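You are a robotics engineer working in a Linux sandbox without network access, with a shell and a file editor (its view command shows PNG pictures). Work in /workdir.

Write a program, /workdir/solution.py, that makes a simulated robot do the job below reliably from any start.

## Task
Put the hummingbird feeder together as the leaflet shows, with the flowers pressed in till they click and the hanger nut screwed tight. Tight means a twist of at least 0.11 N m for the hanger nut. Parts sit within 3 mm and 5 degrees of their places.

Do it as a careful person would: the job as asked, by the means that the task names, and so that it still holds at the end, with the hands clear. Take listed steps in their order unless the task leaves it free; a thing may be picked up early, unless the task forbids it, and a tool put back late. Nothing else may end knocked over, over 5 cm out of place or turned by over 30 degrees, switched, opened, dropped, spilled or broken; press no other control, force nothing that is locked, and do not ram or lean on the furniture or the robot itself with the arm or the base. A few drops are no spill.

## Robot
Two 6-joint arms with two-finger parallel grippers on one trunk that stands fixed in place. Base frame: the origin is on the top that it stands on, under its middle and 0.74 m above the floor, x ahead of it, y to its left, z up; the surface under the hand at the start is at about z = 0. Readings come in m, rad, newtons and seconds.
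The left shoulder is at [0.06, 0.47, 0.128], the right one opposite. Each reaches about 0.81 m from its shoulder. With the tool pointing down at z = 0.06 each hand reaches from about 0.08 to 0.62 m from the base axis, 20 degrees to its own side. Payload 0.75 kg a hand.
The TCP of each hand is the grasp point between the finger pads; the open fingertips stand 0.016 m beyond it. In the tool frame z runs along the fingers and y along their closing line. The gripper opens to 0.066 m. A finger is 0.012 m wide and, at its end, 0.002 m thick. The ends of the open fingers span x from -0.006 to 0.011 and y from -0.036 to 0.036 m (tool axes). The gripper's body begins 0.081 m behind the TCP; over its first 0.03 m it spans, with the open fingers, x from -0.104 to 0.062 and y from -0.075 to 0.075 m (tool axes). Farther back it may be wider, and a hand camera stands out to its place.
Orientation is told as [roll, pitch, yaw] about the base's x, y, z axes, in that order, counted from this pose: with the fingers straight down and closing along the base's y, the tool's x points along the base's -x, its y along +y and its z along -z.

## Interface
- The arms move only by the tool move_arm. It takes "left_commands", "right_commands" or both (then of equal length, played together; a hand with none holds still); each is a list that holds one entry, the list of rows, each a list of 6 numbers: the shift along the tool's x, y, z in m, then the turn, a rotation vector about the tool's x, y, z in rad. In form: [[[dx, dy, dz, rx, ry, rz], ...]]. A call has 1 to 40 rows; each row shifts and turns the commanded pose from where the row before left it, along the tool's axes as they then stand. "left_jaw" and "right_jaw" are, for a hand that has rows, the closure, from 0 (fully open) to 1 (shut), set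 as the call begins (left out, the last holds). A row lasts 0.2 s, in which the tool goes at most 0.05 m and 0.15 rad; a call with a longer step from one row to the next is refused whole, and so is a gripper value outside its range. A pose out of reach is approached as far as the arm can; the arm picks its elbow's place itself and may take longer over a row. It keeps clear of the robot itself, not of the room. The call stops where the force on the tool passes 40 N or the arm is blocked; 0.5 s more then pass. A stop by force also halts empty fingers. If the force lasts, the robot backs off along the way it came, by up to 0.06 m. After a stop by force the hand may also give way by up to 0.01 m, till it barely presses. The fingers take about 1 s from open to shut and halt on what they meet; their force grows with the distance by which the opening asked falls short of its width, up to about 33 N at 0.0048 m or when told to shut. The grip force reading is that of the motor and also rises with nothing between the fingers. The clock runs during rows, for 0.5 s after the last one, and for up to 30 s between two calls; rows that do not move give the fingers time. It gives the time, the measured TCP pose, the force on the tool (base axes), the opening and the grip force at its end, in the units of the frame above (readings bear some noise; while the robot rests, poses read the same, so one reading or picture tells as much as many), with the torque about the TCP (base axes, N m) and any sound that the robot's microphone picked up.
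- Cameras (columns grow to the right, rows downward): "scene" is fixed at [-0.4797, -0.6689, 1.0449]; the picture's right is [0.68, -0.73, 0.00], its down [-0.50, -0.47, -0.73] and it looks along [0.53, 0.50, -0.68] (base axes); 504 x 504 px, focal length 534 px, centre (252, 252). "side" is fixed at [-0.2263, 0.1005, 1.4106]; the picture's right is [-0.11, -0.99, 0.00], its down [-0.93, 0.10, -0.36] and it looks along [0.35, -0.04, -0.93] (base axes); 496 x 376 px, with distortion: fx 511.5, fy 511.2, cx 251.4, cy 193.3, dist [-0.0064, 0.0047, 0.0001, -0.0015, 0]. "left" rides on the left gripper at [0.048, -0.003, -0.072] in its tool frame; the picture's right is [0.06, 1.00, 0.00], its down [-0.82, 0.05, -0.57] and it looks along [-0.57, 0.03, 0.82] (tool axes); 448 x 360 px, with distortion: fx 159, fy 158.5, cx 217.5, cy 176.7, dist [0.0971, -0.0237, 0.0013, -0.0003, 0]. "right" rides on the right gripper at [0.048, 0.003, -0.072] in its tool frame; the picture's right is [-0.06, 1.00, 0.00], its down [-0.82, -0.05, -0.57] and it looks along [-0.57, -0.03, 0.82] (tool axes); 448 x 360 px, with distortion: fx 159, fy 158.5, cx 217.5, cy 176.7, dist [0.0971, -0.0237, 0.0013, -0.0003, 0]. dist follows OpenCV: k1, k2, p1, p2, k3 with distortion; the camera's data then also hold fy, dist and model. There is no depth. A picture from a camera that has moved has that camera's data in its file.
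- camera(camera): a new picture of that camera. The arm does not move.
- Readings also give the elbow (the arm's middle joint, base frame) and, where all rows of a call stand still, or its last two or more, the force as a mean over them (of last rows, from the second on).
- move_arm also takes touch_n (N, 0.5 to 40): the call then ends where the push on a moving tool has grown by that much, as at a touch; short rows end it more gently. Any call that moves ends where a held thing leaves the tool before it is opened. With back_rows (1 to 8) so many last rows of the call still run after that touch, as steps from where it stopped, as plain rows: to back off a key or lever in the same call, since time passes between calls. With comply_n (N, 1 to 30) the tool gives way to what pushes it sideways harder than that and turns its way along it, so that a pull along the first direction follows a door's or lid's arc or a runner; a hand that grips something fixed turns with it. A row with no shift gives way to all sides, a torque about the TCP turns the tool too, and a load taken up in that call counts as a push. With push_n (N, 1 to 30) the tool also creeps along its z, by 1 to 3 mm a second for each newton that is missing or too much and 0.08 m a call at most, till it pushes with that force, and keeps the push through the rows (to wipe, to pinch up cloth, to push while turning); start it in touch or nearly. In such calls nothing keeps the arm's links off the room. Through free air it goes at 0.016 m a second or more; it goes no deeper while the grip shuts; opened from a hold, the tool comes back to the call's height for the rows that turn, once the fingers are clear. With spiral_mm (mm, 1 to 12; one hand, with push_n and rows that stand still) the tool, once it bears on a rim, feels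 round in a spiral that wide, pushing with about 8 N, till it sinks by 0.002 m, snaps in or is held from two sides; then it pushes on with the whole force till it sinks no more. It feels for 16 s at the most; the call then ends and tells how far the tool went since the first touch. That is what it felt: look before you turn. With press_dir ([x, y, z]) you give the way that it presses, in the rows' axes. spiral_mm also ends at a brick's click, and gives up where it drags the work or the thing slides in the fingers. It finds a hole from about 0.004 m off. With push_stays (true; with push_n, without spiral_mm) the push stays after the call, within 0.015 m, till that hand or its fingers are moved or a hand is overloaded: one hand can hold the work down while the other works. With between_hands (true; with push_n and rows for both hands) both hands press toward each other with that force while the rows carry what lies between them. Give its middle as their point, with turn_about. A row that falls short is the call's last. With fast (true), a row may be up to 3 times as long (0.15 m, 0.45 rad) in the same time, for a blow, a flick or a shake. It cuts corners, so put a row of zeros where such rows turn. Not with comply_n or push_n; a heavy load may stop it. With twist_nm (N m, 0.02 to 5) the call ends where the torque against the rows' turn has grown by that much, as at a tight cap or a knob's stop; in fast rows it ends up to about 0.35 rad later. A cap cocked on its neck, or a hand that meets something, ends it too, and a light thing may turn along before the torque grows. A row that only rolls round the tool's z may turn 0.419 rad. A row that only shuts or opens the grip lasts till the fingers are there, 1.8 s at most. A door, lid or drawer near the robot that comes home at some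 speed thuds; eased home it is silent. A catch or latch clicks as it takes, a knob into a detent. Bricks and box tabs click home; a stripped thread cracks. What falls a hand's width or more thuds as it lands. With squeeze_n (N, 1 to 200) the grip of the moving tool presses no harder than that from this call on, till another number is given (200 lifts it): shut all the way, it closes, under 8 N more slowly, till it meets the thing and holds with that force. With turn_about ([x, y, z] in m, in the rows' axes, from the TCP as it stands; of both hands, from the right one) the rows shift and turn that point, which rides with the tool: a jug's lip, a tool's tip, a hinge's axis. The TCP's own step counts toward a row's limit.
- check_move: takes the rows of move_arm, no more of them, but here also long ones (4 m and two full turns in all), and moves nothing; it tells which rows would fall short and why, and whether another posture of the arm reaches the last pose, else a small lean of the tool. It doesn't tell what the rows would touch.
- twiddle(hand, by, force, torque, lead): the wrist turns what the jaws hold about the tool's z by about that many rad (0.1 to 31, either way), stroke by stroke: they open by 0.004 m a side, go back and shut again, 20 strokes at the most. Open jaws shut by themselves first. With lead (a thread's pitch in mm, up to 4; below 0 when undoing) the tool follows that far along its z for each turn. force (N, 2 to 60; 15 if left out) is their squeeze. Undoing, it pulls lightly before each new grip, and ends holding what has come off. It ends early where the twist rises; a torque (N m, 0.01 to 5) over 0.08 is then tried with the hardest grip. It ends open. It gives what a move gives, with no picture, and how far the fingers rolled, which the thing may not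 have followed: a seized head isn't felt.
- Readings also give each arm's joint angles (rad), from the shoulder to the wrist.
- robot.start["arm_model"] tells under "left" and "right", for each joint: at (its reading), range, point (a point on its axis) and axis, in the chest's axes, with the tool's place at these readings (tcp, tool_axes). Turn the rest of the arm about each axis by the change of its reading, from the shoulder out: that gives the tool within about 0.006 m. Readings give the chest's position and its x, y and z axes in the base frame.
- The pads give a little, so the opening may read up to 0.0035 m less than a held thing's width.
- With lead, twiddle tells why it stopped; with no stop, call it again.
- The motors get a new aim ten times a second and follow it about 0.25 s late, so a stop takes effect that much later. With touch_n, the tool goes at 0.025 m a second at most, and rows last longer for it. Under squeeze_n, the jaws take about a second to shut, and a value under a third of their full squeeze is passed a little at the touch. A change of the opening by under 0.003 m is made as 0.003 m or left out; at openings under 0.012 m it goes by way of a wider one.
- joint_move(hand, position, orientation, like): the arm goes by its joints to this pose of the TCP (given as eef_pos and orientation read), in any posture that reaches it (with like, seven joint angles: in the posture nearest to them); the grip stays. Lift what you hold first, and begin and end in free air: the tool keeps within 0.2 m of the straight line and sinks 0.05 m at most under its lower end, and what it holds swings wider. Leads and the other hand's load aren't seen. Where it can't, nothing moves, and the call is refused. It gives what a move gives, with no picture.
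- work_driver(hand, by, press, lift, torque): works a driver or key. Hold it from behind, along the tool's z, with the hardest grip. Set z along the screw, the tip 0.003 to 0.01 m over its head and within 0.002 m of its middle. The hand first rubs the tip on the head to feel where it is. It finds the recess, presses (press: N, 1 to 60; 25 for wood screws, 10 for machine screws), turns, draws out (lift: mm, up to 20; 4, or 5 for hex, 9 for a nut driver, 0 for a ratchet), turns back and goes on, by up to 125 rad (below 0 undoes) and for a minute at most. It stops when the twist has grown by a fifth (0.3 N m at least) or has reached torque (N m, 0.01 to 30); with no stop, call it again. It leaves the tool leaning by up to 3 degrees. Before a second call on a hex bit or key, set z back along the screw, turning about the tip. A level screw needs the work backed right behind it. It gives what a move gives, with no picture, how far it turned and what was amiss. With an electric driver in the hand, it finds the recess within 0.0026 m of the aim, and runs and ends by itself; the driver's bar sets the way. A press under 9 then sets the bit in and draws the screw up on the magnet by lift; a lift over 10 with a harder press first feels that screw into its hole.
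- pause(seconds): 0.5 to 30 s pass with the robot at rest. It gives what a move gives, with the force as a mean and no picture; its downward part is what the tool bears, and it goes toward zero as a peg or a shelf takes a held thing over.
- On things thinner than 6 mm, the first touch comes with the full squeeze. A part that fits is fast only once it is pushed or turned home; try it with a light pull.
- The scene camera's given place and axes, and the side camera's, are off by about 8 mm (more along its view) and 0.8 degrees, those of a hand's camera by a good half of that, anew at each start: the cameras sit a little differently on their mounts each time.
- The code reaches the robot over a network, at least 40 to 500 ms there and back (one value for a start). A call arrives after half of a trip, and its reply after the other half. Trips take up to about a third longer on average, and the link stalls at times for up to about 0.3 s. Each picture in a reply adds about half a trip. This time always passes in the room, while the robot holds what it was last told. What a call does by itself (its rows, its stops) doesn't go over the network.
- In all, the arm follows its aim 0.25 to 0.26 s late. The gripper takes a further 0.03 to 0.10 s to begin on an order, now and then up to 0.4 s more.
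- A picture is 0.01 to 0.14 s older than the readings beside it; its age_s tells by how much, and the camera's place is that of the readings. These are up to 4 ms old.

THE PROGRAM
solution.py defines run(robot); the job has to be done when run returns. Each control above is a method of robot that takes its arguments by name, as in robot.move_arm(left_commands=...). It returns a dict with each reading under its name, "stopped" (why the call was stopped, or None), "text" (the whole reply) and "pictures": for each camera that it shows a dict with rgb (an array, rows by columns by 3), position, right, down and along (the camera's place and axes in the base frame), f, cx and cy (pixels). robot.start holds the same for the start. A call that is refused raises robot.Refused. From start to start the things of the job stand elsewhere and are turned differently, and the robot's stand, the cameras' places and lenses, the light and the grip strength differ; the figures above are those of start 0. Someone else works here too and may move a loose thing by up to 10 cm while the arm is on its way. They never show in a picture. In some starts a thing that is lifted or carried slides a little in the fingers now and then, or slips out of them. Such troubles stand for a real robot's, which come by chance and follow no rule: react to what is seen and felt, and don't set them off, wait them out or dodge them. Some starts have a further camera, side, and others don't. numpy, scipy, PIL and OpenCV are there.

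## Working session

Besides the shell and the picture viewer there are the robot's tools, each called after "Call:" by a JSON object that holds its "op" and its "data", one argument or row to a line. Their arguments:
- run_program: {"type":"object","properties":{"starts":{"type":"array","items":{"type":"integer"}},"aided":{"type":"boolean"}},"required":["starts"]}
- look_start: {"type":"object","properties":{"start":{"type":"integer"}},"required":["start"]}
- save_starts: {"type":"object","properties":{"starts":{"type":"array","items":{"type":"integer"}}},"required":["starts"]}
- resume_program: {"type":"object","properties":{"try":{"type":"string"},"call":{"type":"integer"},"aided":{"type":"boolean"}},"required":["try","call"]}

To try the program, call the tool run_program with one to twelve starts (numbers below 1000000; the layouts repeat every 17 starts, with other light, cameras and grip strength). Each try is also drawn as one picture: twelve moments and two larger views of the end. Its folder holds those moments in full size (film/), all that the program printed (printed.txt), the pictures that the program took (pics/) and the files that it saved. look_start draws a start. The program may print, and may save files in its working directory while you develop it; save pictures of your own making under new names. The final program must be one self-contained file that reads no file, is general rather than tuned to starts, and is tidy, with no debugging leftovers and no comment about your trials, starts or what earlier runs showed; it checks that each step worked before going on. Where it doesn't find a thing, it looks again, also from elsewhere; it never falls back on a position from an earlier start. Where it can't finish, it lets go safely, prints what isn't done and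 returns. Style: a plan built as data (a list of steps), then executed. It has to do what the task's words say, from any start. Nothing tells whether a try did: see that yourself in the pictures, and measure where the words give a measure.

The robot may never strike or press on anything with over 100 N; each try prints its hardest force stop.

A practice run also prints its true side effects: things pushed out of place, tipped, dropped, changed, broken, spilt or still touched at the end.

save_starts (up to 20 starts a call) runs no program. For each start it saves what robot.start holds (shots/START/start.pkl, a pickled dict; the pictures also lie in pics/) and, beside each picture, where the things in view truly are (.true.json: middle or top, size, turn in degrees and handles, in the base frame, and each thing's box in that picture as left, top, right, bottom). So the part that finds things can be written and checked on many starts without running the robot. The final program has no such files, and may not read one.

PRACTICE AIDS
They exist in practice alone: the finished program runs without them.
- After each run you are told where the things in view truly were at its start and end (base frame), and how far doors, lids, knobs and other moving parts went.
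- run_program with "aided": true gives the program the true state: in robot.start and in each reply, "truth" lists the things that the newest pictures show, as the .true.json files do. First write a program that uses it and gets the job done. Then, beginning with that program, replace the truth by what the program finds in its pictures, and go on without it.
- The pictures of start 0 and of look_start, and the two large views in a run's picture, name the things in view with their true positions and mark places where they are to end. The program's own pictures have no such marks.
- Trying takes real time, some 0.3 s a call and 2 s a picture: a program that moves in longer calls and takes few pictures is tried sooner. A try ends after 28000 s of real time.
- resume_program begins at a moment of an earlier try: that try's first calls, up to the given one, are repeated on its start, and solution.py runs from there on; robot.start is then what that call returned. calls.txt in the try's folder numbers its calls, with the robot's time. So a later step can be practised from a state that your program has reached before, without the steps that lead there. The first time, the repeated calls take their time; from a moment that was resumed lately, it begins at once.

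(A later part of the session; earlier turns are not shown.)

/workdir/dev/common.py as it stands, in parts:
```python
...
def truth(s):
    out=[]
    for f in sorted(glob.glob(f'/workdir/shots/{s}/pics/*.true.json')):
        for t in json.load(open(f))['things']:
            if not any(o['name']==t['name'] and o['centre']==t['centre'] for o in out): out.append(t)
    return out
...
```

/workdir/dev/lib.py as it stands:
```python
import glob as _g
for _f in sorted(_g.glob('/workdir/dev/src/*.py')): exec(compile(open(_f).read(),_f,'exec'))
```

```bash
cd /workdir/dev; cat src/70_arm* src/75_survey* src/80_grasps*
```

```text
# ---------------------------------------------------------------- moving an arm

USUAL_SAG, USUAL_SLACK = np.array([[0, -11, -10, 0, 0, 0], [7, 8, 9, 4, 5, 7]]) * 1e-3


class Setback(Exception):
    """A step didn't work out and may be tried again."""


class Arm:
    """Steers one arm in its joints, each of which trails its aim by a friction lag that is learnt on the way."""

    def __init__(self, robot, world, hand):
        self.robot, self.world, self.hand, self.rig = robot, world, hand, world.rigs[hand]
        self.reply, self.aim, self.synced, self.picture = robot.start, self.rig.q.copy(), False, None
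        self.sag, self.slack, self.sounds = USUAL_SAG.copy(), USUAL_SLACK.copy(), ''

    @property
    def q(self):
        return self.rig.q

    @property
    def tool(self):
        return self.rig.world()

    @property
    def load(self):
        return next((thing for thing in self.world.known() if thing.holder is self.rig), None)

    def reading(self, name):
        return self.reply[f'{self.hand}_{name}']

    def take(self, reply):
        self.reply, self.rig.play = reply, np.zeros(6)
        self.rig.read(read_tool(reply, self.hand))
        self.rig.opening = self.reading('grip_width')
        self.sounds += ' '.join(line for line in reply['text'].lower().splitlines() if 'sound' in line or 'hear' in line)
        if reply['stopped'] or 'out of reach' in reply['text']:
            self.aim, self.synced = self.q.copy(), False
        return not reply['stopped']

    def send(self, aims, jaw=None, **options):
        """Commands the poses of these joint angles, a row each; false if the robot stopped on the way."""
        for first in range(0, len(aims), 40):
            part = aims[first:first + 40]
            T = linkage(self.rig.shoulder, np.r_[[self.aim], part])[2]
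            steps = inv(T[:-1]) @ T[1:]
            options[self.hand + '_commands'] = [np.c_[pos(steps), log_rot(rot(steps))].tolist()]
            if jaw is not None:
                options[self.hand + '_jaw'] = float(np.clip(jaw, 0, 1))
            reply = self.robot.move_arm(**options)
            self.aim = part[-1].copy()
            if not self.take(reply):
                return False
        return True

    def wait(self, rows=1, **options):
        return self.send(np.tile(self.aim, (rows, 1)), **options)

    def sync(self):
        """Makes the commanded pose known again after a stop, by commanding the present pose outright."""
        q = self.q.copy()
        T = linkage(self.rig.shoulder, q)[2]
        try:
            reply = self.robot.joint_move(hand=self.hand, position=pos(T).tolist(), like=np.insert(q * mirror(self.hand), 2, 0).tolist(),
                                          orientation=Rotation.from_matrix(rot(T) @ TOOL_DOWN).as_euler('xyz').tolist())
        except self.robot.Refused:
            return
        self.aim, self.synced = q, True
        self.take(reply)

    def steer(self, targets, lead=1.0, free=True, **options):
        """Leads the joints through these angles, with each aim ahead by the lag for the way that the joint turns."""
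        lag, way, turned_at, aims = self.aim - self.q, np.zeros(6), self.q.copy(), []
        for target, later in zip(targets, np.r_[targets[1:], targets[-1:]]):
            moving = np.abs(later - turned_at) > 0.0012
            way, turned_at = np.where(moving, np.sign(later - turned_at), way), np.where(moving, later, turned_at)
            aims.append(target + np.where(way != 0, self.sag + way * self.slack * lead, lag))
        done = self.send(subdivide(self.rig.shoulder, self.aim, np.array(aims)), **options)
        if done and free:
            short = np.clip(targets[-1] - self.q, -0.012, 0.012) * (way != 0)
            self.sag = np.clip(self.sag + 0.4 * short, USUAL_SAG - 0.02, USUAL_SAG + 0.02)
            self.slack = np.clip(self.slack + 0.1 * short * way, 0.4 * USUAL_SLACK, 2 * USUAL_SLACK)
        return done

    def miss(self, goal, point=np.zeros(3)):
        """The shift and the turn that would take a point of the tool to where a goal pose has it."""
        return np.r_[apply(goal, point) - apply(self.tool, point), log_rot(rot(goal) @ rot(self.tool).T)]

    def settle(self, goal, within=MM, point=np.zeros(3), tries=8):
        """Corrects with as little motion of the joints as will do, till a point of the tool is in its place."""
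        weights = np.array([1, 1, 0.6, 0.04, 0.04, 0.02])
        for _ in range(tries):
            off = self.miss(goal, point) * weights
            if np.linalg.norm(off) < within:
                return True
            points, axes, T = self.rig.chain(self.q)
            J = twists(axes, points - apply(T, point)) * weights[:, None]
            if not self.steer((self.q + np.linalg.solve(J.T @ J + 1e-4 * np.eye(6), J.T @ off))[None], lead=0.9):
                raise Setback(f'the {self.hand} hand met something')
        return False

    def line(self, goal, step=0.012, **options):
        """Moves the tool straight to a pose, about a step a row and gently at the end."""
        T = self.tool
        spin = log_rot(rot(goal) @ rot(T).T)
        share = easing(max(np.linalg.norm(pos(goal) - pos(T)) / step, np.linalg.norm(spin) / 0.1))
        targets = self.rig.joints_for(pose(pos(T) + share * (pos(goal) - pos(T)), exp_rot(share * spin) @ rot(T)), self.q)
        return self.steer(targets, **options)

    def open(self, opening=FULL_OPENING):
        for _ in range(4):
            if self.rig.opening > opening - 0.003:
                return
            self.wait(2 + int((opening - self.rig.opening) / 0.015), jaw=1 - opening / FULL_OPENING)
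        raise Setback(f"the {self.hand} hand doesn't open")

    def shut(self):
        self.wait(3 + int(self.rig.opening / 0.02), jaw=1)

    def balls(self):
        """The fingers and their load."""
        balls, load = finger_balls(self.rig.opening), self.load
        if load is None:
            return balls
        inside = filling(load.shape)
        return np.r_[balls, np.c_[apply(load.local, inside[:, :3]), inside[:, 3]]]

    def travel(self, q, **options):
        """Goes round all obstacles to these joint angles."""
        if not self.synced:
            self.sync()
        route = find_route(Space(self.world, self.rig), self.q, q, self.balls())
        if route is None:
            raise Setback(f'the {self.hand} arm has no free way')
        pace = 0.035 if self.load else 0.05
        for a, b in zip(route, route[1:]):
            share = easing(max(np.linalg.norm((b - a) * JOINT_LEVERS) / pace, np.abs(b - a).max() / 0.14))
            if not self.steer(a + share * (b - a), **options):
                raise Setback(f'the {self.hand} arm was stopped on its way')

    def snap(self):
        """A picture from the hand's camera, once the arm is at rest."""
        self.wait()
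        data = self.robot.camera(camera=self.hand)['pictures'][self.hand]
        self.rig.note_mount(read_tool(self.reply, self.hand), told_pose(data))
        return data

    def look(self):
        self.picture = self.world.observe(self.rig, self.snap())
        return self.picture


def easing(steps):
    """Shares of a way, about so many steps long, that slow down towards its end."""
    pace = np.r_[0.5, np.ones(int(steps)), [0.5, 0.2] if steps > 1 else []]
    return np.cumsum(pace)[:, None] / pace.sum()


def subdivide(shoulder, first, aims):
    """Puts in rows wherever a step would be longer than the robot takes."""
    aims = np.r_[[first], aims]
    T = linkage(shoulder, aims)[2]
    steps = inv(T[:-1]) @ T[1:]
    counts = 1 + np.maximum(np.linalg.norm(pos(steps), axis=1) / 0.046, np.linalg.norm(log_rot(rot(steps)), axis=1) / 0.138).astype(int)
    return np.concatenate([np.linspace(a, b, count + 1)[1:] for a, b, count in zip(aims, aims[1:], counts)])


# ---------------------------------------------------------------- looking round

# Poses of the right hand (x, y, z in m; yaw, pitch, roll in degrees), mirrored for the left.
SURVEY = [(0.30, -0.10, 0.27, 25, 0, 0), (0.24, -0.13, 0.26, 150, 10, 15), (0.17, -0.27, 0.24, 185, 5, -10),
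          (0.27, -0.43, 0.24, 95, 20, 25), (0.40, -0.40, 0.25, 15, 0, -20), (0.42, -0.27, 0.27, -60, 25, 20),
          (0.30, -0.22, 0.25, -95, 30, 0), (0.33, -0.24, 0.25, 40, -10, 20)]
CELL = 0.003
RACK, LEAFLET, LEAFLET_LEAN = (0.056, 0.226, 0.022), (0.193, 0.42, 0.265), 23 * DEG


def survey_joints(rig):
    side = 1 if rig.hand == 'right' else -1
    x, y, z, yaw, pitch, roll = np.array(SURVEY).T
    R = turn(2, side * yaw * DEG) @ turn(0, side * roll * DEG) @ tool_axes(0, pitch * DEG)
    return solve_joints(rig.shoulder, pose(np.c_[x, side * y, z], R))


def level_grid(low, high, step, z=0.0):
    return np.stack(np.meshgrid(*(np.arange(a, b, step) for a, b in zip(low, high)), [z], indexing='ij'), -1)[:, :, 0]


def top_view(world, views, z):
    """The points of a level plane, and how pale they look on the whole where no part stands."""
    P = level_grid(TABLE_LOW, TABLE_HIGH, CELL, z)
    total, weights = np.zeros((2,) + P.shape[:2])
    for camera, picture in views:
        C = apply(inv(camera), P)
        uv = picture.lens.project(C)
        weight = picture.free(uv) / (C * C).sum(-1)
        total, weights = total + weight * sample(np.float32(ramp(picture.pale, 0, 0.2)), uv), weights + weight
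    for place, radius in [(t.place(), t.shape.radius + 0.006) for t in world.known()] + [(np.zeros(3), 0.07)]:
        total[np.linalg.norm((P - place)[..., :2], axis=-1) < radius] = 0
    return P, np.float32(total / (weights + 1e-9))


def best_patch(P, pale, size, yaws, open_behind=False):
    """The pose at which a pale rectangle stands out best from what is round it, and how well it does."""
    offsets, found = level_grid([-0.252] * 2, [0.2535] * 2, CELL), []
    for yaw in yaws:
        X = offsets @ turn(2, yaw)
        beyond = np.abs(X[..., :2]) - np.array(size[:2]) / 2
        out = beyond.max(-1)
        inside, ring = out < 0, (out > 0.004) & (out < 0.022) & ~(open_behind & (X[..., 0] > 0))
        sides, ends = ring & (beyond[..., 1] < 0), ring & (beyond[..., 0] < 0)
        score = cv2.filter2D(pale, -1, np.float32(inside / inside.sum() - 0.75 * sides / sides.sum() - 0.25 * ends / ends.sum()))
        found.append((score.max(), pose(P.reshape(-1, 3)[score.argmax()] * [1, 1, 0], turn(2, yaw))))
    return max(found, key=lambda item: item[0])


def find_fixtures(world, views):
    """Finds the leaflet by its foot and the rack by its top."""
    score, T = best_patch(*top_view(world, views, 0.0), (0.03, LEAFLET[1]), np.arange(-40, 41, 1.5) * DEG, open_behind=True)
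    if score > 0.15:
        world.fixtures['leaflet'] = Fixture(T @ pose([LEAFLET[0] / 2 - 0.015, 0, 0]), *LEAFLET, LEAFLET_LEAN)
    P, pale = top_view(world, views, RACK[2])
    for fixture in world.fixtures.values():
        pale[fixture.distance(P) < 0.03] = 0
    score, T = best_patch(P, pale, RACK, np.arange(-90, 90, 2) * DEG)
    if score > 0.15:
        world.fixtures['rack'] = Fixture(T, *RACK)
# ---------------------------------------------------------------- choosing grasps

PAD = np.array([PAD_X, 0, 0.011])
SPINS, LEANS = np.arange(30) * 12 * DEG, np.arange(-30, 30) * 6 * DEG
STAND_OFF, LIFT = 0.045, 0.045
ROD_TOP, THREAD = SHAPES['basin'].height, 0.018


@dataclass
class Fit:
    """How a part is gripped, and how it goes on the feeder; lengths in m along its axis."""
    grip: float
    width: float
    seat: float = 0.0
    mouth: float = 0.0
    leans: tuple = (-56, 48)


FITS = {
    'cover': Fit(0.023, 0.056, seat=0.0199, mouth=0.0073, leans=(-50, 50)),
    'flower': Fit(0.021, 0.0255, seat=-0.0038, leans=(-120, 120)),
    'tube': Fit(0.062, 0.05, seat=0.0329),
    'stopper': Fit(0.012, 0.054, seat=0.1106),
    'shade': Fit(0.033, 0.0273, seat=0.1126, mouth=0.015, leans=(-50, 50)),
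    'moat': Fit(0.012, 0.0435, seat=0.1537),
    'nut': Fit(0.009, 0.0277, seat=0.1758, leans=(-1, 1)),
}


def tilt_of(T):
    return angle_between(axis_of(T), UP)


def squared(thing):
    """A loose part's pose, as upright or upside down as it is meant, or else with its y level."""
    T, tilt = thing.world(), tilt_of(thing.world())
    if np.sin(tilt) > 0.4:
        return pose(pos(T), turn(2, azimuth(axis_of(T))) @ turn(1, tilt))
    return pose(pos(T), swing(axis_of(T), UP * np.sign(np.cos(tilt))) @ rot(T))


def gripping(kind, frames):
    """The tool's poses, by frame of the part and by lean from its axis; the fingertips stay off the table."""
    R = rot(frames)[:, None] @ tool_axes(0, LEANS)
    tools = pose(apply(frames, UP * FITS[kind].grip)[:, None] - R @ PAD, R)
    lowest = apply(tools, np.array([[-0.002, 0, TIP_Z], [0.010, 0, TIP_Z]]))[..., 2].min(-1)
    return shifted(tools, UP * np.maximum(0.0015 - lowest, 0)[..., None])


def spun(T):
    return T @ pose(R=turn(2, SPINS))


def backed(T, by=STAND_OFF):
    return T @ pose(-UP * by)


def opening_for(kind, play=0.022):
    return min(FITS[kind].width + play, FULL_OPENING)


def rate(space, tools, heights, opening):
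    """How good tool poses are to come down to from these heights and to back out of; -inf where they won't do."""
    pitch = np.arctan2(tools[..., 2, 0], -tools[..., 2, 2])
    usable = (np.abs(tools[..., 2, 1]) < 0.12) & (pitch > -58 * DEG) & (pitch < 56 * DEG)
    merit = np.full(usable.shape, -np.inf)
    T = tools[usable]
    path = np.stack([backed(T), T] + [shifted(T, UP * height) for height in heights], 1)
    q = space.rig.joints_for(path)
    reached = in_range(q, 0.03).all(1) & (np.abs(np.diff(q, axis=1)) < 1.2).all((1, 2))
    usable[usable], q, path = reached, q[reached], path[reached]
    if len(q):
        body, fingers = space.arm_room(q).min(1), space.room(path, finger_balls(opening)[::2], table=False).min(1)
        ease = ramp(np.minimum(q - JOINT_LOW, JOINT_HIGH - q).min(1), 0, [0.3, 0.3, 0.5, 0.2, 0.5, 0.2]).prod(-1)
        merit[usable] = np.where((body > 0.005) & (fingers > 0.0005),
                                 ramp(body, 0, 0.025) ** 0.5 + ramp(fingers, 0, 0.012) ** 0.5 + ease ** 0.5, -np.inf)
    return merit


@dataclass
class Seat:
    """Poses in which a part may be let go, and how far above them it starts to come down."""
    frames: np.ndarray
    rise: float
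    final: bool = True

    def rate(self, space, kind, tools):
        return rate(space, tools, np.linspace(0, self.rise, 2 + int(self.rise / 0.035))[1:], opening_for(kind, 0.012))


def pick_merits(world, rig, thing, frame):
    """The tool's poses for taking a part that lies in this frame, by spin and lean, and their merits."""
    tools = gripping(thing.kind, spun(frame))
    merit = rate(Space(world, rig, [thing], parked=True), tools, [LIFT], opening_for(thing.kind))
    return tools, merit


def seat_merits(world, rig, thing, seat):
    """The merits of putting a part in a seat, by the seat's frame and the lean of the grasp."""
    merit = seat.rate(Space(world, rig, [thing], parked=True), thing.kind, gripping(thing.kind, seat.frames))
    low, high = np.array(FITS[thing.kind].leans) * DEG
    return np.where((LEANS > low) & (LEANS < high) | (not seat.final), merit, -np.inf)


def paired(kind, picks, puts):
    """The merit of each pick together with the best put that its grasp allows; the cover keeps its turn to the basin."""
    if kind == 'cover':
        return picks + np.tile(puts.reshape(-1, 6, len(LEANS)).max(0), (5, 1))
    return picks + puts.max(0)


def best_pick(world, thing, seat):
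    """The hand and the tool's pose that take a part to a seat in one go, if any; near the present pose is better."""
    best = (-np.inf, None, None)
    for hand, rig in world.rigs.items():
        tools, picks = pick_merits(world, rig, thing, squared(thing))
        if np.isfinite(picks).any():
            way = np.linalg.norm((rig.joints_for(backed(tools)) - rig.q) * JOINT_LEVERS, axis=-1)
            merit = paired(thing.kind, picks, seat_merits(world, rig, thing, seat)) - 0.5 * np.sqrt(way)
            if merit.max() > best[0]:
                best = merit.max(), hand, tools[np.unravel_index(merit.argmax(), merit.shape)]
    return best


def free_spots(world, thing, count=10):
    """Roomy places on the table, well apart from each other."""
    P = level_grid([0.1, -0.42], [0.52, 0.43], 0.02, 0.012).reshape(-1, 3)
    space = Space(world, world.rigs['left'], [thing], parked=True)
    room = np.minimum.reduce([space.gap(P + thing.shape.radius * side, table=False) for side in COMPASS])
    spots = []
    for k in np.argsort(-np.minimum(room, 0.05) + 0.05 * np.linalg.norm(P - [0.25, 0, 0], axis=1)):
        if room[k] > 0.018 and all(np.linalg.norm(P[k] - spot) > 0.07 for spot in spots):
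            spots.append(P[k])
    return spots[:count]


def best_stopover(world, thing, seat):
    """The first of the fewest seats on the table by way of which a part gets turned upright and into the right hand."""
    shape, rigs = thing.shape, world.rigs.values()
    ways = [(np.eye(3), np.eye(3))]
    if tilt_of(thing.world()) > 25 * DEG:
        rest = turn(1, 60 * DEG if shape.five else np.pi / 2)
        ways += [(turn(2, spin) @ turn(1, 84 * DEG if shape.five else np.pi / 2), turn(2, spin) @ rest) for spin in SPINS[::5]]
    stops = [(Seat(spun(shape.resting(spot, put)), LIFT, final=False), shape.resting(spot, rest))
             for spot in free_spots(world, thing) for put, rest in ways]
    picks = np.array([[pick_merits(world, rig, thing, frame)[1].max(0) for rig in rigs] for frame in [squared(thing)] + [s[1] for s in stops]])
    puts = np.array([[seat_merits(world, rig, thing, end).max(0) for rig in rigs] for end in [seat] + [s[0] for s in stops]])
    hop = (picks[:, None] + puts).max((2, 3)) - 8
    onward = hop[1:, 0]
    for _ in range(2):
        onward = np.maximum(onward, (hop[1:, 1:] + onward).max(1, initial=-np.inf))
    total = hop[0, 1:] + onward
    if not np.isfinite(total).any():
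        raise Setback(f'no grasp takes the {thing.kind} to its place')
    return stops[total.argmax()][0]


def seat_of(world, kind):
    """Where a part goes on the feeder; a flower stops short by as much as the fingers need."""
    if kind == 'flower':
        cover = world['cover'].world()
        holes = [cover @ pose(np.r_[hole * MM, FITS[kind].seat + FLOWER_SHORT]) for hole in fivefold(48)]
        taken = [pos(flower.world()) for flower in world.all_of(kind) if flower.holder is world['cover']]
        return Seat(np.concatenate([spun(T) for T in holes if all(np.linalg.norm(pos(T) - p) > 0.02 for p in taken)]), 0.025)
    height = ROD_TOP - 0.002 if kind == 'nut' else FITS[kind].seat
    return Seat(spun(world['basin'].world() @ pose(UP * height, turn(2, -FIFTH / 4))), ROD_TOP + 0.012 - height)


FLOWER_SHORT = 0.010
```

```bash
cd /workdir/dev; cat src/85_job* exp/dbg.py exp/e2.py rec.py viz.py at.py common.py
```

```text
# ---------------------------------------------------------------- handling the parts

PECKS = [0.65 * MM * np.sqrt(k) * heading(2.4 * k) for k in range(24)]


class Job:
    """The two arms at work on the feeder."""

    def __init__(self, robot):
        self.robot, self.world = robot, World(robot.start)
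        self.arms = {hand: Arm(robot, self.world, hand) for hand in HANDS}

    def other(self, arm):
        return next(a for a in self.arms.values() if a is not arm)

    def park(self, arm):
        if np.abs(arm.q - PARKED * mirror(arm.hand)).max() > 0.1:
            arm.travel(PARKED * mirror(arm.hand))

    def look_round(self):
        """Finds the parts, the leaflet and the rack, and learns the arms' errors on the way."""
        world, shots, views = self.world, [], []
        for arm in self.arms.values():
            world.observe(arm.rig, self.robot.start['pictures'][arm.hand])
            arm.line(shifted(arm.tool, np.array([-0.03, 0, max(0.28 - pos(arm.tool)[2], 0.01)])), 0.03)
        for arm in self.arms.values():
            self.park(arm)
        for arm in self.arms.values():
            for q in survey_joints(arm.rig):
                arm.steer(between(arm.q, q, 0.06))
                shots.append((arm.rig, arm.snap()))
                world.observe(*shots[-1])
            arm.steer(between(arm.q, PARKED * mirror(arm.hand), 0.06))
        for rig, data in shots:
            picture = world.observe(rig, data)
            views.append((rig.camera(), picture))
        for arm in self.arms.values():
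            arm.take(arm.reply)
        find_fixtures(world, views)

    def search(self, thing):
        """Looks from one place after another till a part is found."""
        near = thing.place() if thing.known else np.zeros(3)
        views = [(arm, q) for arm in self.arms.values() if not arm.load for q in survey_joints(arm.rig)]
        for arm, q in sorted(views, key=lambda view: np.linalg.norm(pos(view[0].rig.chain(view[1])[2]) - near)):
            if thing.sure:
                return
            if Space(self.world, arm.rig, parked=True).clearance(q, arm.balls()) > 0.015:
                if not self.other(arm).load:
                    self.park(self.other(arm))
                arm.travel(q)
                arm.look()
        if not thing.sure:
            raise Setback(f"the {thing.kind} isn't to be seen")

    def approach(self, thing, seat):
        """Brings a hand before a part and looks at it; gives the arm, its grasp and the seat that it can serve."""
        target, seen_by = seat, None
        for _ in range(6):
            if not thing.sure:
                self.search(thing)
                target, seen_by = seat, None
            _, hand, T = best_pick(self.world, thing, seat)
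            if hand:
                target = seat
            else:
                _, hand, T = best_pick(self.world, thing, target)
                if not hand:
                    target = best_stopover(self.world, thing, seat)
                    _, hand, T = best_pick(self.world, thing, target)
            arm = self.arms[hand]
            off = arm.miss(backed(T))
            if arm is seen_by and np.linalg.norm(off[:3]) < 0.02 and np.linalg.norm(off[3:]) < 0.25:
                return arm, T, target
            self.park(self.other(arm))
            arm.travel(arm.rig.joints_for(backed(T)), jaw=1 - opening_for(thing.kind) / FULL_OPENING)
            self.world.recheck(arm.rig, arm.look(), thing)
            seen_by, thing.misses = arm, int(thing.match is None)
        raise Setback(f"the {thing.kind} can't be got at")

    def pick(self, thing, seat):
        """Takes a part off the table; gives the arm and the seat to go to."""
        arm, T, target = self.approach(thing, seat)
        arm.open(opening_for(thing.kind))
        arm.line(backed(T, 0.015))
        arm.settle(backed(T, 0.015), 2 * MM, PAD)
        arm.line(T, 0.006)
        arm.settle(T, 1.2 * MM, PAD, tries=4)
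        arm.shut()
        if not self.fills(arm, thing):
            self.let_go(arm, thing)
            raise Setback(f"the {thing.kind} wasn't gripped")
        local = inv(arm.tool) @ thing.world()
        local = shifted(local, -apply(local, UP * FITS[thing.kind].grip) * [0, 1, 0])
        self.world.put(thing, arm.rig, arm.tool @ local, thing.slack() + spread(1.5 * MM, 0.03))
        arm.line(shifted(arm.tool, UP * LIFT), 0.01)
        self.check_hold(arm, thing)
        return arm, target

    def fills(self, arm, thing):
        return -0.006 < arm.rig.opening - FITS[thing.kind].width < 0.003

    def check_hold(self, arm, thing):
        """Sees how a part sits in the fingers."""
        arm.look()
        if not self.fills(arm, thing):
            raise Setback(f'the {thing.kind} slipped out of the fingers')

    def let_go(self, arm, thing):
        arm.open(opening_for(thing.kind, 0.012))
        arm.line(backed(arm.tool), 0.012)

    def seated_tool(self, arm, thing, seat):
        """The best pose of the tool that puts the part, as it is held, in a seat."""
        tools = seat.frames @ inv(thing.local)
        merit = seat.rate(Space(self.world, arm.rig, [thing]), thing.kind, tools)
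        if thing.kind == 'cover' and seat.final:
            merit[np.arange(len(merit)) % 6 > 0] -= 1.5
        if not np.isfinite(merit).any():
            raise Setback(f"the {thing.kind} can't be put in its place as it is held")
        return merit.argmax()

    def sight(self, arm, thing, above, target):
        """Looks at a part past the one in the hand, from as near a pose of the tool as will do."""
        rig = arm.rig
        hidden = 1 - np.uint8(arm.picture.blocked)
        blank(hidden, rig.lens, apply(inv(rig.eye()) @ thing.local, thing.shape.hull))
        shifts = np.array([far * heading(spin) + UP * up for far in (0.03, 0.06, 0.1, 0.15, 0.2, 0.25)
                           for spin in SPINS[::2] for up in (-0.08, -0.04, 0.01, 0.06)])
        tools = shifted(above, shifts)
        uv = rig.lens.project(apply(inv(tools @ rig.eye()) @ target.world(), target.shape.hull[target.shape.hull[:, 2] < 0.03][::3]))
        share = (rig.lens.inside(uv, 12) * sample(hidden, uv)).mean(1)
        q = rig.joints_for(tools)
        merit = np.minimum(share, 0.8) - 2 * np.linalg.norm(shifts, axis=1)
        merit[~in_range(q, 0.05) | (Space(self.world, rig).clearance(q, arm.balls()) < 0.02)] = -np.inf
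        if np.isfinite(merit).any():
            arm.travel(q[merit.argmax()])
        self.check_hold(arm, thing)

    def carry(self, arm, thing, seat):
        """Brings a part over its seat, after a look at the feeder; gives the part's pose in the seat."""
        world = self.world
        for look in range(2):
            seat = seat_of(world, thing.kind) if seat.final else seat
            k = self.seated_tool(arm, thing, seat)
            above = shifted(seat.frames[k], UP * seat.rise) @ inv(thing.local)
            if look or not seat.final:
                break
            self.sight(arm, thing, above, world['basin'])
        arm.travel(arm.rig.joints_for(above))
        self.check_hold(arm, thing)
        return (seat_of(world, thing.kind) if seat.final else seat).frames[k]

    def enter(self, arm, thing, frame, rim):
        """Feels a part's mouth past a rim at some height: it pecks lightly here and there till it goes down freely."""
        mouth = UP * FITS[thing.kind].mouth
        point = apply(thing.local, mouth)
        level = shifted(frame, axis_of(frame) * (rim - apply(frame, mouth)[2])) @ inv(thing.local)
        for peck in PECKS:
            T = shifted(level, peck)
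            arm.line(shifted(T, UP * 0.0025), 0.006)
            arm.settle(shifted(T, UP * 0.0025), 0.7 * MM, point, tries=3)
            arm.line(shifted(T, -UP * 0.008), 0.003, free=False)
            if apply(arm.tool, point)[2] < rim - 0.003:
                return
        raise Setback(f"the {thing.kind} doesn't go in")

    def lower(self, arm, thing, frame, extra=0.003):
        """Sets a part down in its seat, a little at a time so that it can't press hard on the way."""
        T = frame @ inv(thing.local)
        for height in np.arange(0.008, pos(arm.tool)[2] - pos(T)[2] - 0.004, 0.025)[::-1]:
            arm.line(shifted(T, UP * height), 0.008)
            if arm.miss(shifted(T, UP * height), PAD)[2] < -0.007:
                self.enter(arm, thing, frame, apply(thing.world(), UP * FITS[thing.kind].mouth)[2])
        arm.settle(shifted(T, UP * 0.008), MM, PAD, tries=3)
        arm.line(shifted(T, -UP * extra), 0.003, free=False)

    def bring(self, thing):
        """Brings a part over its seat on the feeder, if need be by way of the table; gives the arm and the seat's frame."""
        for _ in range(5):
            arm, seat = self.pick(thing, seat_of(self.world, thing.kind))
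            frame = self.carry(arm, thing, seat)
            if seat.final:
                return arm, frame
            self.lower(arm, thing, frame, 0.001)
            T = thing.world()
            self.world.put(thing, None, thing.shape.resting(thing.place(), rot(frame)), table_spread(thing.shape, rot(frame), 0.003, 0.1))
            self.let_go(arm, thing)
            self.world.recheck(arm.rig, arm.look(), thing)
        raise Setback(f"the {thing.kind} doesn't get to the feeder")

    def stack(self, kind):
        """Slides a part down the rod."""
        world, thing = self.world, self.world[kind]
        arm, frame = self.bring(thing)
        for rim in (ROD_TOP, ROD_TOP - THREAD) if kind != 'tube' else ():
            self.enter(arm, thing, frame, rim)
        self.lower(arm, thing, frame)
        world.put(thing, world['basin'], pose(pos(frame), rot(thing.world())), spread([MM, MM, 3 * MM], [0.02, 0.02, 0.05]))
        self.let_go(arm, thing)
        arm.look()
def mm(v): return np.round(np.asarray(v) * 1e3, 1)
def tell(t):
    T = t.local
    return '%s@%s p%s tilt %.1f az %.0f spin %.1f sup %s' % (t.kind, getattr(t.holder, 'kind', getattr(t.holder, 'hand', 'table')), mm(pos(T)), tilt_of(t.world()) / DEG, azimuth(axis_of(t.world())) / DEG,
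        wrap(azimuth(T[:3, 0]), FIFTH) / DEG, t.match and '%.2f/%.2f' % (t.match.support, t.match.view))
def wrap_method(cls, name, after):
    f = getattr(cls, name)
    def g(s, *a, **k):
        r = f(s, *a, **k); after(s, r, *a, **k); return r
    setattr(cls, name, g)
def after_look(a, pic):
    R = a.robot
    if R.file: cv2.imwrite('v%04d_%s.jpg' % (R.n, a.hand), draw(a.world, a.rig, pic)[..., ::-1])
    print('#%d look %s' % (R.n, a.hand), 'w%.1f' % (a.rig.opening * 1e3), ' '.join('%s%.2f' % (t.kind[:2], t.match.support) for t in a.world.things if t.match), 'MISS', [t.kind for t in a.world.things if t.misses or not t.known], tell(a.load) if a.load else '')
wrap_method(Arm, 'look', after_look)
VERBOSE = False
wrap_method(Arm, 'settle', lambda a, r, goal, within=MM, point=np.zeros(3), tries=8: VERBOSE and print('#%d   settle' % a.robot.n, r, mm(a.miss(goal, point))))
wrap_method(Arm, 'line', lambda a, r, goal, *x, **k: VERBOSE and print('#%d   line' % a.robot.n, r, mm(a.miss(goal, PAD)), 'F', a.reading('force')))
wrap_method(Job, 'approach', lambda j, r, t, seat: print('APPROACH', tell(t), r[0].hand, 'pitch %.0f' % (np.arctan2(r[1][2, 0], -r[1][2, 2]) / DEG), 'final', r[2].final, 'q', r[0].q.round(2)))
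def resumed(robot):
    robot = Recorder(robot); J = thaw(BLOB, robot); return robot, J, J.world
def watch(J, arm, target, far=0.13, elev=(0, 15, 30), want=None):
    """dev: put an arm's camera so that it looks at a point from the side."""
    rig = arm.rig; best = []
    for az in SPINS:
        for el in elev:
            for flip in (1, -1):
                d = -(heading(az) * np.cos(el * DEG) + UP * np.sin(el * DEG)); r = unit(np.cross(d, UP)) * flip
                C = pose(target - d * far, np.c_[r, np.cross(d, r), d] @ turn(0, -0.35))
                T = C @ inv(rig.eye()); q = rig.joints_for(T)
                if in_range(q, 0.05):
                    c = Space(J.world, rig).clearance(q, arm.balls())
                    if c > 0.012: best.append((min(c, 0.03) - 0.001 * el - (0 if want is None else 0.05 * abs(wrap(az - want))), tuple(q), az / DEG, el))
    m = max(best); print('watch', m[2:]); arm.travel(np.array(m[1]))
_enter = Job.enter
def enter(J, arm, thing, frame, rim):
    n = J.robot.n; f = Arm.line; log = []
    def line(a, goal, *x, **k):
        r = f(a, goal, *x, **k)
        if k.get('free') is False: log.append('%s' % mm(apply(thing.world(), UP * FITS[thing.kind].mouth) - np.r_[pos(frame)[:2], rim]))
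        return r
    Arm.line = line
    try: _enter(J, arm, thing, frame, rim)
    finally: Arm.line = f; print('#%d ENTER %s rim %.1f: %d pecks %s' % (J.robot.n, thing.kind, rim * 1e3, len(log), ' '.join(log)))
Job.enter = enter
def run(robot):
    robot, J, W = resumed(robot)
    f = min(W.all_of('flower'), key=lambda t: np.linalg.norm(t.place() - W['basin'].place()))
    arm, frame = J.bring(f); print(tell(W['cover'])); checkpoint(robot, J, 'above')
    J.enter(arm, f, frame, apply(W['cover'].world(), UP * 0.013)[2]); checkpoint(robot, J, 'entered')
    global VERBOSE; VERBOSE = True
    T = shifted(frame, -UP * FLOWER_SHORT) @ inv(f.local)
    def tip(): return mm(apply(inv(W['cover'].world()) @ arm.tool, np.array([[-0.002, 0, TIP_Z], [0.010, 0, TIP_Z]]))[:, 2] - 0.013)
    for d in (0.008, 0.005, 0.002, -0.001, -0.004, -0.008):
        arm.line(shifted(T, UP * d), 0.003, free=False); print(d, 'flower in cover', mm(pos(inv(W['cover'].world()) @ f.world())), 'tip over plate', tip())
    arm.look()
    W.put(f, W['cover'], f.world(), spread([MM, MM, 3 * MM], 0.05))
    arm.open(0.04); arm.line(backed(arm.tool, 0.025)); arm.look(); print(tell(f)); checkpoint(robot, J, 'left')
    print([o for o in robot.truth if 'flower' in o['name'] and o['centre'][2] > 0.02])
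import pickle, time, traceback, base64, zlib, io
np.set_printoptions(precision=4, suppress=True, linewidth=220)
class Recorder:
    def __init__(s, robot):
        s.robot, s.start, s.Refused, s.n = robot, robot.start, robot.Refused, 0
        s.file = None if type(robot).__name__ == 'Replay' else open('log.pkl', 'wb'); s.log(('start', {}, robot.start)); s.truth = robot.start.get('truth'); s.last = robot.start
    def log(s, item):
        if s.file: pickle.dump(item, s.file); s.file.flush()
    def __getattr__(s, name):
        def call(**kw):
            try: r = getattr(s.robot, name)(**kw)
            except s.Refused as e:
                print('REFUSED', name, e); s.log((name, kw, str(e))); raise
            s.n += 1; s.log((name, kw, r))
            if name == 'camera': s.truth = r.get('truth')
            else: s.last = r
            odd = [l for l in r['text'].splitlines() if not l.startswith(('time', 'left_', 'right_', 'chest', 'left joints allow', 'right joints allow'))]
            if name != 'camera' and (odd or r['stopped']): print('   #%d t=%s %s %s %s' % (s.n, r.get('time'), name, r['stopped'], odd))
            return r
        return call
class Pk(pickle.Pickler):
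    def persistent_id(s, o):
        if isinstance(o, Shape): return next(k for k, v in SHAPES.items() if v is o)
        if isinstance(o, (Match, Picture)): return 'none'
        if isinstance(o, Recorder): return 'robot'
        if isinstance(o, np.ndarray) and o.size > 20000: return 'none'
        if isinstance(o, type) and o.__name__ in ('World','Rig','Thing','Lens','Fixture','Arm','Job','Grasp'): return 'class:' + o.__name__
def freeze(state):
    f = io.BytesIO(); Pk(f).dump(state); return zlib.compress(f.getvalue())
def thaw(blob, robot):
    u = pickle.Unpickler(io.BytesIO(zlib.decompress(blob)))
    u.persistent_load = lambda k: None if k == 'none' else robot if k == 'robot' else globals()[k[6:]] if k.startswith('class:') else SHAPES[k]
    state = u.load()
    for rig in state.world.rigs.values(): rig.lens.grid = rig.lens.rays(np.dstack(np.meshgrid(*(np.arange(0, n, 4) for n in rig.lens.size))))
    return state
def checkpoint(robot, state, name):
    print('CHECKPOINT', name, 'call', robot.n, 't', robot.last.get('time'))
    if robot.file: open('cp_%s.bin' % name, 'wb').write(freeze(state))
def draw(W,rig,pic,k=2,only=None,box=None):
    im=cv2.resize(pic.rgb.astype(np.uint8),None,fx=k,fy=k,interpolation=cv2.INTER_CUBIC)
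    cs,_=cv2.findContours(cv2.resize(pic.blocked.astype(np.uint8),None,fx=k,fy=k,interpolation=0),cv2.RETR_LIST,cv2.CHAIN_APPROX_NONE); cv2.drawContours(im,cs,-1,(90,90,200),1)
    for t in W.known():
        if only and t.kind not in only: continue
        T=inv(rig.camera())@t.world()
        if apply(T,t.shape.middle)[2]<0.01: continue
        m=Match(pic,t.shape,T,np.zeros((6,6)),W.in_front(rig,t))
        if not m.lay_out(): continue
        m.measure(2)
        for v,kd,o,c in zip(m.uv,m.kind,m.offset,m.clear):
            ok=c>.25 and abs(o)<1
            cv2.circle(im,(int(((v[0]+.5)*k-.5)*16),int(((v[1]+.5)*k-.5)*16)),14,((0,255,0) if kd<=1 else (0,255,255)) if ok else (255,0,255) if kd<=1 else (128,128,128),-1,cv2.LINE_AA,4)
        u=m.uv.min(0)*k; cv2.putText(im,'%s %.2f%s'%(t.kind,m.support,'' if t.match else ' X'),(int(u[0]),int(u[1])-3),0,.4,(255,255,255),1,cv2.LINE_AA)
    return im
NAME={'feeder basin':'basin','feeder cover':'cover','nectar tube':'tube','tube stopper':'stopper','rain shade':'shade','ant moat':'moat','feeding flower':'flower','hanger nut':'nut'}
def compare(W,tr):
    out=[]
    for t in W.known():
        c=[o for o in tr if NAME.get(o['name'])==t.kind]
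        if not c: continue
        p=apply(t.world(),UP*t.shape.height/2); o=min(c,key=lambda o:np.linalg.norm(p-o['centre']))
        out.append('%s%s %s tilt %.0f/%d n%d%s'%(t.kind,'' if t.holder is None else '*',np.round((p-o['centre'])*1e3,1),angle_between(axis_of(t.world()),UP)/DEG,o['tilt'],t.sightings,' MISS' if t.misses else ''))
    return '; '.join(out)
"""at.py RUN N : replays a run's own program offline and freezes its state after call N (the run's own numbering)."""
import sys, os, io, contextlib
from replay import *
def state_at(run, n, quiet=True):
    src=open('/workdir/runs/%s/solution.py'%run).read()
    src=src.replace("            self.aim = part[-1].copy()\n            if not self.take(self.robot.move_arm(**options)):","            reply = self.robot.move_arm(**options)\n            self.aim = part[-1].copy()\n            if not self.take(reply):")
    G={'__name__':'sol'}; exec(compile(src,'sol','exec'),G)
    R=Replay(run); R.L=R.L[:n+1]
    try:
        with contextlib.redirect_stdout(io.StringIO() if quiet else sys.stdout): G['run'](R)
    except BaseException as e:
        tb=e.__traceback__; J=None
        while tb:
            for v in tb.tb_frame.f_locals.values():
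                if type(v).__name__=='Job': J=v
            tb=tb.tb_next
        print('stopped:',repr(e),R.i)
        return G,J
if __name__=='__main__':
    G,J=state_at(sys.argv[1],int(sys.argv[2]))
    open('/workdir/dev/cp.bin','wb').write(G['freeze'](J))
import pickle, json, glob, numpy as np, cv2
def load(s):
    return pickle.load(open(f'/workdir/shots/{s}/start.pkl','rb'))
def truth(s):
    out=[]
    for f in sorted(glob.glob(f'/workdir/shots/{s}/pics/*.true.json')):
        for t in json.load(open(f))['things']:
            if not any(o['name']==t['name'] and o['centre']==t['centre'] for o in out): out.append(t)
    return out
def save(name, rgb, k=1, interp=cv2.INTER_CUBIC):
    if k!=1: rgb=cv2.resize(rgb,None,fx=k,fy=k,interpolation=interp)
    cv2.imwrite(name, rgb[...,::-1] if rgb.ndim==3 else rgb)
def grid(ims, cols):
    h=max(i.shape[0] for i in ims); w=max(i.shape[1] for i in ims)
    rows=(len(ims)+cols-1)//cols
    G=np.zeros((rows*h,cols*w,3),np.uint8)
    for n,i in enumerate(ims):
        if i.ndim==2: i=np.dstack([i]*3)
        G[n//cols*h:n//cols*h+i.shape[0], n%cols*w:n%cols*w+i.shape[1]]=i
    return G
from scipy.spatial.transform import Rotation as Rot
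np.set_printoptions(precision=4,suppress=True,linewidth=200)
def shots(run):
    """list of (tag, hand, picture, last readings)"""
    L=pickle.load(open(f'/workdir/runs/{run}/log.pkl','rb')); out=[]; last=None
    for l in L:
        if l[0]=='cmd': continue
        if isinstance(l[2],str) and l[2]=='camera':
            for c,p in l[4]['pictures'].items(): out.append((l[0],c,p,last))
        else: last=l[4]
    return out
def Kd(p): return np.array([[p['f'],0,p['cx']],[0,p.get('fy',p['f']),p['cy']],[0,0,1]]), np.array(p.get('dist',np.zeros(5)),float)
def camR(p):
    U,_,V=np.linalg.svd(np.array([p['right'],p['down'],p['along']]).T); return U@V
def pics(run):
    out=[]
    for f in sorted(glob.glob(f'/workdir/runs/{run}/pics/*.png')):
        b=f.split('/')[-1][:-4]
        if b.count('_')!=1: continue
        n,c=b.split('_')
        if c not in('left','right'): continue
        d=json.load(open(f[:-4]+'.json')); d['rgb']=cv2.imread(f)[...,::-1].copy(); out.append((int(n),c,d))
    return out
```

View /workdir/start0/pics/000_scene.png

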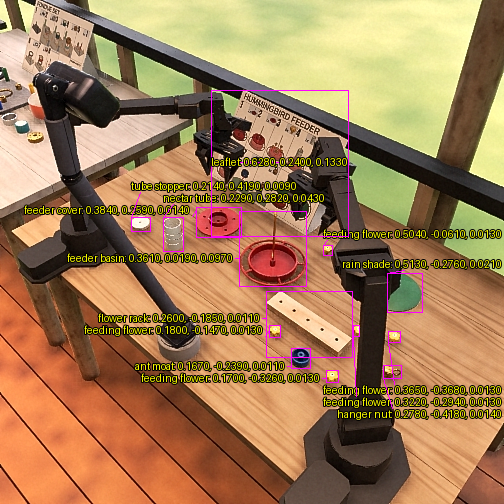

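```bash
cd /workdir/runs/012_start0; ls . pics film; cat printed.txt | cut -c1-400; cat ../../dev/replay.py ../../dev/t9.py; python3 - <<'E'
import sys; sys.path.insert(0,'/workdir/dev')
from common import *
for t in truth(0): print(t)
E
```

```text
.:
calls.txt
cp_above.bin
cp_entered.bin
cp_left.bin
film
film.png
log.pkl
pics
printed.txt
solution.py
v0004_right.jpg
v0010_right.jpg
v0014_right.jpg
v0017_right.jpg
v0030_right.jpg
v0034_right.jpg

film:
00_109s.png
01_118s.png
02_135s.png
03_143s.png
04_151s.png
05_167s.png
06_176s.png
07_198s.png
08_210s.png
09_222s.png
10_247s.png
11_252s.png

pics:
150_left.json
150_left.png
155_right.json
155_right.png
162_right.json
162_right.png
167_right.json
167_right.png
170_right.json
170_right.png
185_right.json
185_right.png
189_right.json
189_right.png
#4 look right w48.0 ba0.69 co0.87 sh0.96 fl0.99 MISS [] 
APPROACH flower@table p[506.2 -59.8   0. ] tilt 0.4 az 71 spin 12.0 sup 0.99/1.00 right pitch 24 final True q [0.67 0.67 1.18 0.18 1.   2.41]
#10 look right w25.4 ba0.71 co0.97 fl0.96 MISS [] flower@right p[-3.9 -0.  26.6] tilt 2.3 az 30 spin -9.2 sup 0.96/0.80
#14 look right w24.7 ba0.84 co0.92 fl0.93 MISS [] flower@right p[-4.1 -0.5 26.5] tilt 1.6 az -118 spin -5.5 sup 0.93/0.79
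#17 look right w24.5 ba0.88 co0.88 fl0.96 MISS [] flower@right p[-3.1 -0.9 27.4] tilt 3.8 az -156 spin -3.9 sup 0.96/0.87
cover@basin p[ 1.2 -0.5 18.6] tilt 0.4 az 175 spin 1.8 sup 0.88/0.61
CHECKPOINT above call 17 t 231.3
#22 ENTER flower rim 31.2: 1 pecks [ 0.4 -2.  -8.1]
CHECKPOINT entered call 22 t 237.3
#23   line True [-1.2 -0.2 -0.7 -3.7  5.   3.9] F [-1.7, -6.2, 1.4]
0.008 flower in cover [-37.5  28.    4.9] tip over plate [2.9 7.3]
#24   line True [-1.2 -0.3 -3.1 -3.1  7.2  1.6] F [-0.8, -5.4, 5.0]
0.005 flower in cover [-37.5  28.1   4.3] tip over plate [2.3 6.7]
#25   line True [ -1.5  -0.9  -6.2  -1.5   9.2 -10.1] F [0.1, 0.3, 7.9]
0.002 flower in cover [-36.9  28.5   4.4] tip over plate [2.4 6.8]
   #26 t=242.8 move_arm None ['heard: snap']
#26   line True [ -1.5  -1.3  -8.8 -11.1  12.1   7.8] F [-1.1, 0.0, 12.9]
-0.001 flower in cover [-36.7  29.1   4. ] tip over plate [2.  6.4]
#27   line True [ -1.5  -1.4 -11.7 -11.5  16.1   6.2] F [-2.5, -0.2, 15.6]
-0.004 flower in cover [-36.6  29.1   3.9] tip over plate [1.9 6.3]
#28   line True [ -1.7  -1.4 -15.7 -14.6  18.    3.5] F [-5.2, -5.0, 15.6]
-0.008 flower in cover [-36.4  29.1   3.9] tip over plate [1.9 6.4]
#30 look right w24.7 ba0.95 co0.95 fl0.97 MISS [] flower@right p[-2.8 -1.  27.2] tilt 2.2 az -153 spin -3.1 sup 0.97/0.80
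#32   line True [-0.2  0.9  8.4 14.  -6.8 -4.5] F [0.9, -0.3, -3.3]
#34 look right w39.6 ba0.94 co0.92 fl0.97 MISS [] 
flower@cover p[-37.5  28.5   4.3] tilt 3.2 az -155 spin -15.1 sup 0.97/1.00
CHECKPOINT left call 34 t 251.8
[{'name': 'feeding flower', 'centre': [0.316, 0.036, 0.033], 'size': [0.027, 0.026, 0.025], 'yaw': -144.0, 'tilt': 0, 'foot_top_z': [0.02, 0.045]}]
import pickle
def read_log(run):
    out=[]
    with open('/workdir/runs/%s/log.pkl'%run,'rb') as f:
        while True:
            try: out.append(pickle.load(f))
            except EOFError: return out
class Replay:
    replay=True
    class Refused(Exception): pass
    def __init__(s,run): s.L=read_log(run); s.start=s.L[0][2]; s.i=0
    def __getattr__(s,name):
        def call(**kw):
            s.i+=1
            if s.i>=len(s.L): raise SystemExit('log ends')
            n,k,r=s.L[s.i]
            if n!=name: raise SystemExit('diverged at %d: %s vs %s'%(s.i,name,n))
            if isinstance(r,str): raise s.Refused(r)
            return r
        return call
from common import *
import time,sys
exec(open('lib.py').read()); exec(open('viz.py').read())
def true_world(s):
    W=World(load(s)); free=list(W.things)
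    for h,r in W.rigs.items(): r.q=PARKED*mirror(h)
    for o in truth(s):
        k=NAME.get(o['name']); c=np.array(o['centre'])
        if k:
            t=next(t for t in free if t.kind==k); free.remove(t)
            R=turn(2,o['yaw']*DEG)@turn(1,o['tilt']*DEG)
            W.put(t,None,t.shape.resting(c,R),spread(1e-3,.01))
        elif 'leaf' in o['name']: W.fixtures['leaflet']=Fixture(pose(c*[1,1,0],turn(2,(o['yaw']+90)*DEG)),*LEAFLET,LEAFLET_LEAN)
        elif 'rack' in o['name']: W.fixtures['rack']=Fixture(pose(c*[1,1,0],turn(2,(o['yaw']+90)*DEG)),*RACK)
    return W
if __name__=='__main__':
  for s in range(int(sys.argv[1]),int(sys.argv[2])):
    W=true_world(s); out=[]; t0=time.time()
    for t in [W['cover']]+W.all_of('flower')+[W[k] for k in('tube','stopper','shade','moat','nut')]:
        if not t.known: out.append(t.kind+' unknown'); continue
        txt=t.kind
        for n in range(3):
            seat=seat_of(W,t.kind); m,h,T=best_pick(W,t,seat)
            if h: break
            so=best_stopover(W,t,seat); m2,h2,T=best_pick(W,t,so)
            txt+=' via %s%s'%(h2 and h2[0],np.round(pos(so.frames[0])[:2],2))
            if not h2: break
            W.put(t,None,so.frames[0],spread(1e-3,.01))
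        if not h: out.append(txt+' NONE'); continue
        txt+=' %s %.1f p%.0f'%(h[0],m,np.arctan2(T[2,0],-T[2,2])/DEG)
        M=seat_merits(W,W.rigs[h],t,seat); F=seat.frames[np.argmax(M.max(1))]
        W.put(t,W['cover'] if t.kind=='flower' else W['basin'],F,spread(1e-3,.01)); out.append(txt)
    print(s,np.round(W['basin'].place()[:2],2),'%.0fs'%(time.time()-t0),'; '.join(out),flush=True)
{'name': 'feeder basin', 'centre': [0.361, 0.019, 0.097], 'size': [0.185, 0.186, 0.195], 'yaw': -89.0, 'tilt': 0, 'foot_top_z': [0.0, 0.195], 'box': [-20, 12, 155, 150]}
{'name': 'feeder cover', 'centre': [0.384, 0.259, 0.014], 'size': [0.138, 0.138, 0.027], 'yaw': -126.0, 'tilt': 0, 'foot_top_z': [0.0, 0.027], 'box': [202, 83, 286, 167]}
{'name': 'nectar tube', 'centre': [0.229, 0.282, 0.043], 'size': [0.05, 0.05, 0.085], 'yaw': -33.0, 'tilt': 0, 'foot_top_z': [0.0, 0.085], 'box': [263, -11, 331, 28]}
{'name': 'tube stopper', 'centre': [0.214, 0.419, 0.009], 'size': [0.054, 0.054, 0.017], 'yaw': 100.0, 'tilt': 0, 'foot_top_z': [0.0, 0.017], 'box': [386, -11, 446, 22]}
{'name': 'rain shade', 'centre': [0.513, -0.276, 0.021], 'size': [0.15, 0.15, 0.041], 'yaw': 132.0, 'tilt': 0, 'foot_top_z': [0.0, 0.041], 'box': [-20, 147, -2, 168]}
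{'name': 'ant moat', 'centre': [0.167, -0.239, 0.011], 'size': [0.044, 0.044, 0.022], 'yaw': 109.0, 'tilt': 0, 'foot_top_z': [0.0, 0.022]}
{'name': 'feeding flower', 'centre': [0.18, -0.147, 0.013], 'size': [0.027, 0.026, 0.025], 'yaw': 135.0, 'tilt': 0, 'foot_top_z': [0.0, 0.025]}
{'name': 'feeding flower', 'centre': [0.17, -0.326, 0.013], 'size': [0.027, 0.026, 0.025], 'yaw': -78.0, 'tilt': 0, 'foot_top_z': [0.0, 0.025]}
{'name': 'feeding flower', 'centre': [0.365, -0.368, 0.013], 'size': [0.027, 0.026, 0.025], 'yaw': -115.0, 'tilt': 0, 'foot_top_z': [0.0, 0.025]}
{'name': 'feeding flower', 'centre': [0.504, -0.061, 0.013], 'size': [0.027, 0.026, 0.025], 'yaw': -59.0, 'tilt': 0, 'foot_top_z': [0.0, 0.025]}
{'name': 'feeding flower', 'centre': [0.322, -0.294, 0.013], 'size': [0.027, 0.026, 0.025], 'yaw': -163.0, 'tilt': 0, 'foot_top_z': [0.0, 0.025]}
{'name': 'hanger nut', 'centre': [0.278, -0.418, 0.014], 'size': [0.028, 0.028, 0.037], 'yaw': -64.0, 'tilt': 90, 'foot_top_z': [0.0, 0.028]}
{'name': 'flower rack', 'centre': [0.26, -0.185, 0.011], 'size': [0.226, 0.056, 0.022], 'yaw': -90.0, 'tilt': 0, 'foot_top_z': [0.0, 0.022], 'box': [-18, -10, 9, 27]}
{'name': 'leaflet', 'centre': [0.628, 0.24, 0.133], 'size': [0.42, 0.193, 0.265], 'yaw': -93.0, 'tilt': 0, 'foot_top_z': [0.0, 0.265], 'box': [43, 186, 356, 367]}
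```

```bash
cd /workdir/runs/012_start0; python3 - <<'E'
import cv2, numpy as np
a=cv2.imread('pics/189_right.png'); b=cv2.imread('v0034_right.jpg'); c=cv2.imread('pics/185_right.png')
print(a.shape,b.shape)
A=cv2.resize(a,None,fx=2,fy=2,interpolation=cv2.INTER_CUBIC)
cv2.imwrite('/tmp/a.png',np.hstack([A,b]))
E
```

```text
(360, 448, 3) (720, 896, 3)
```

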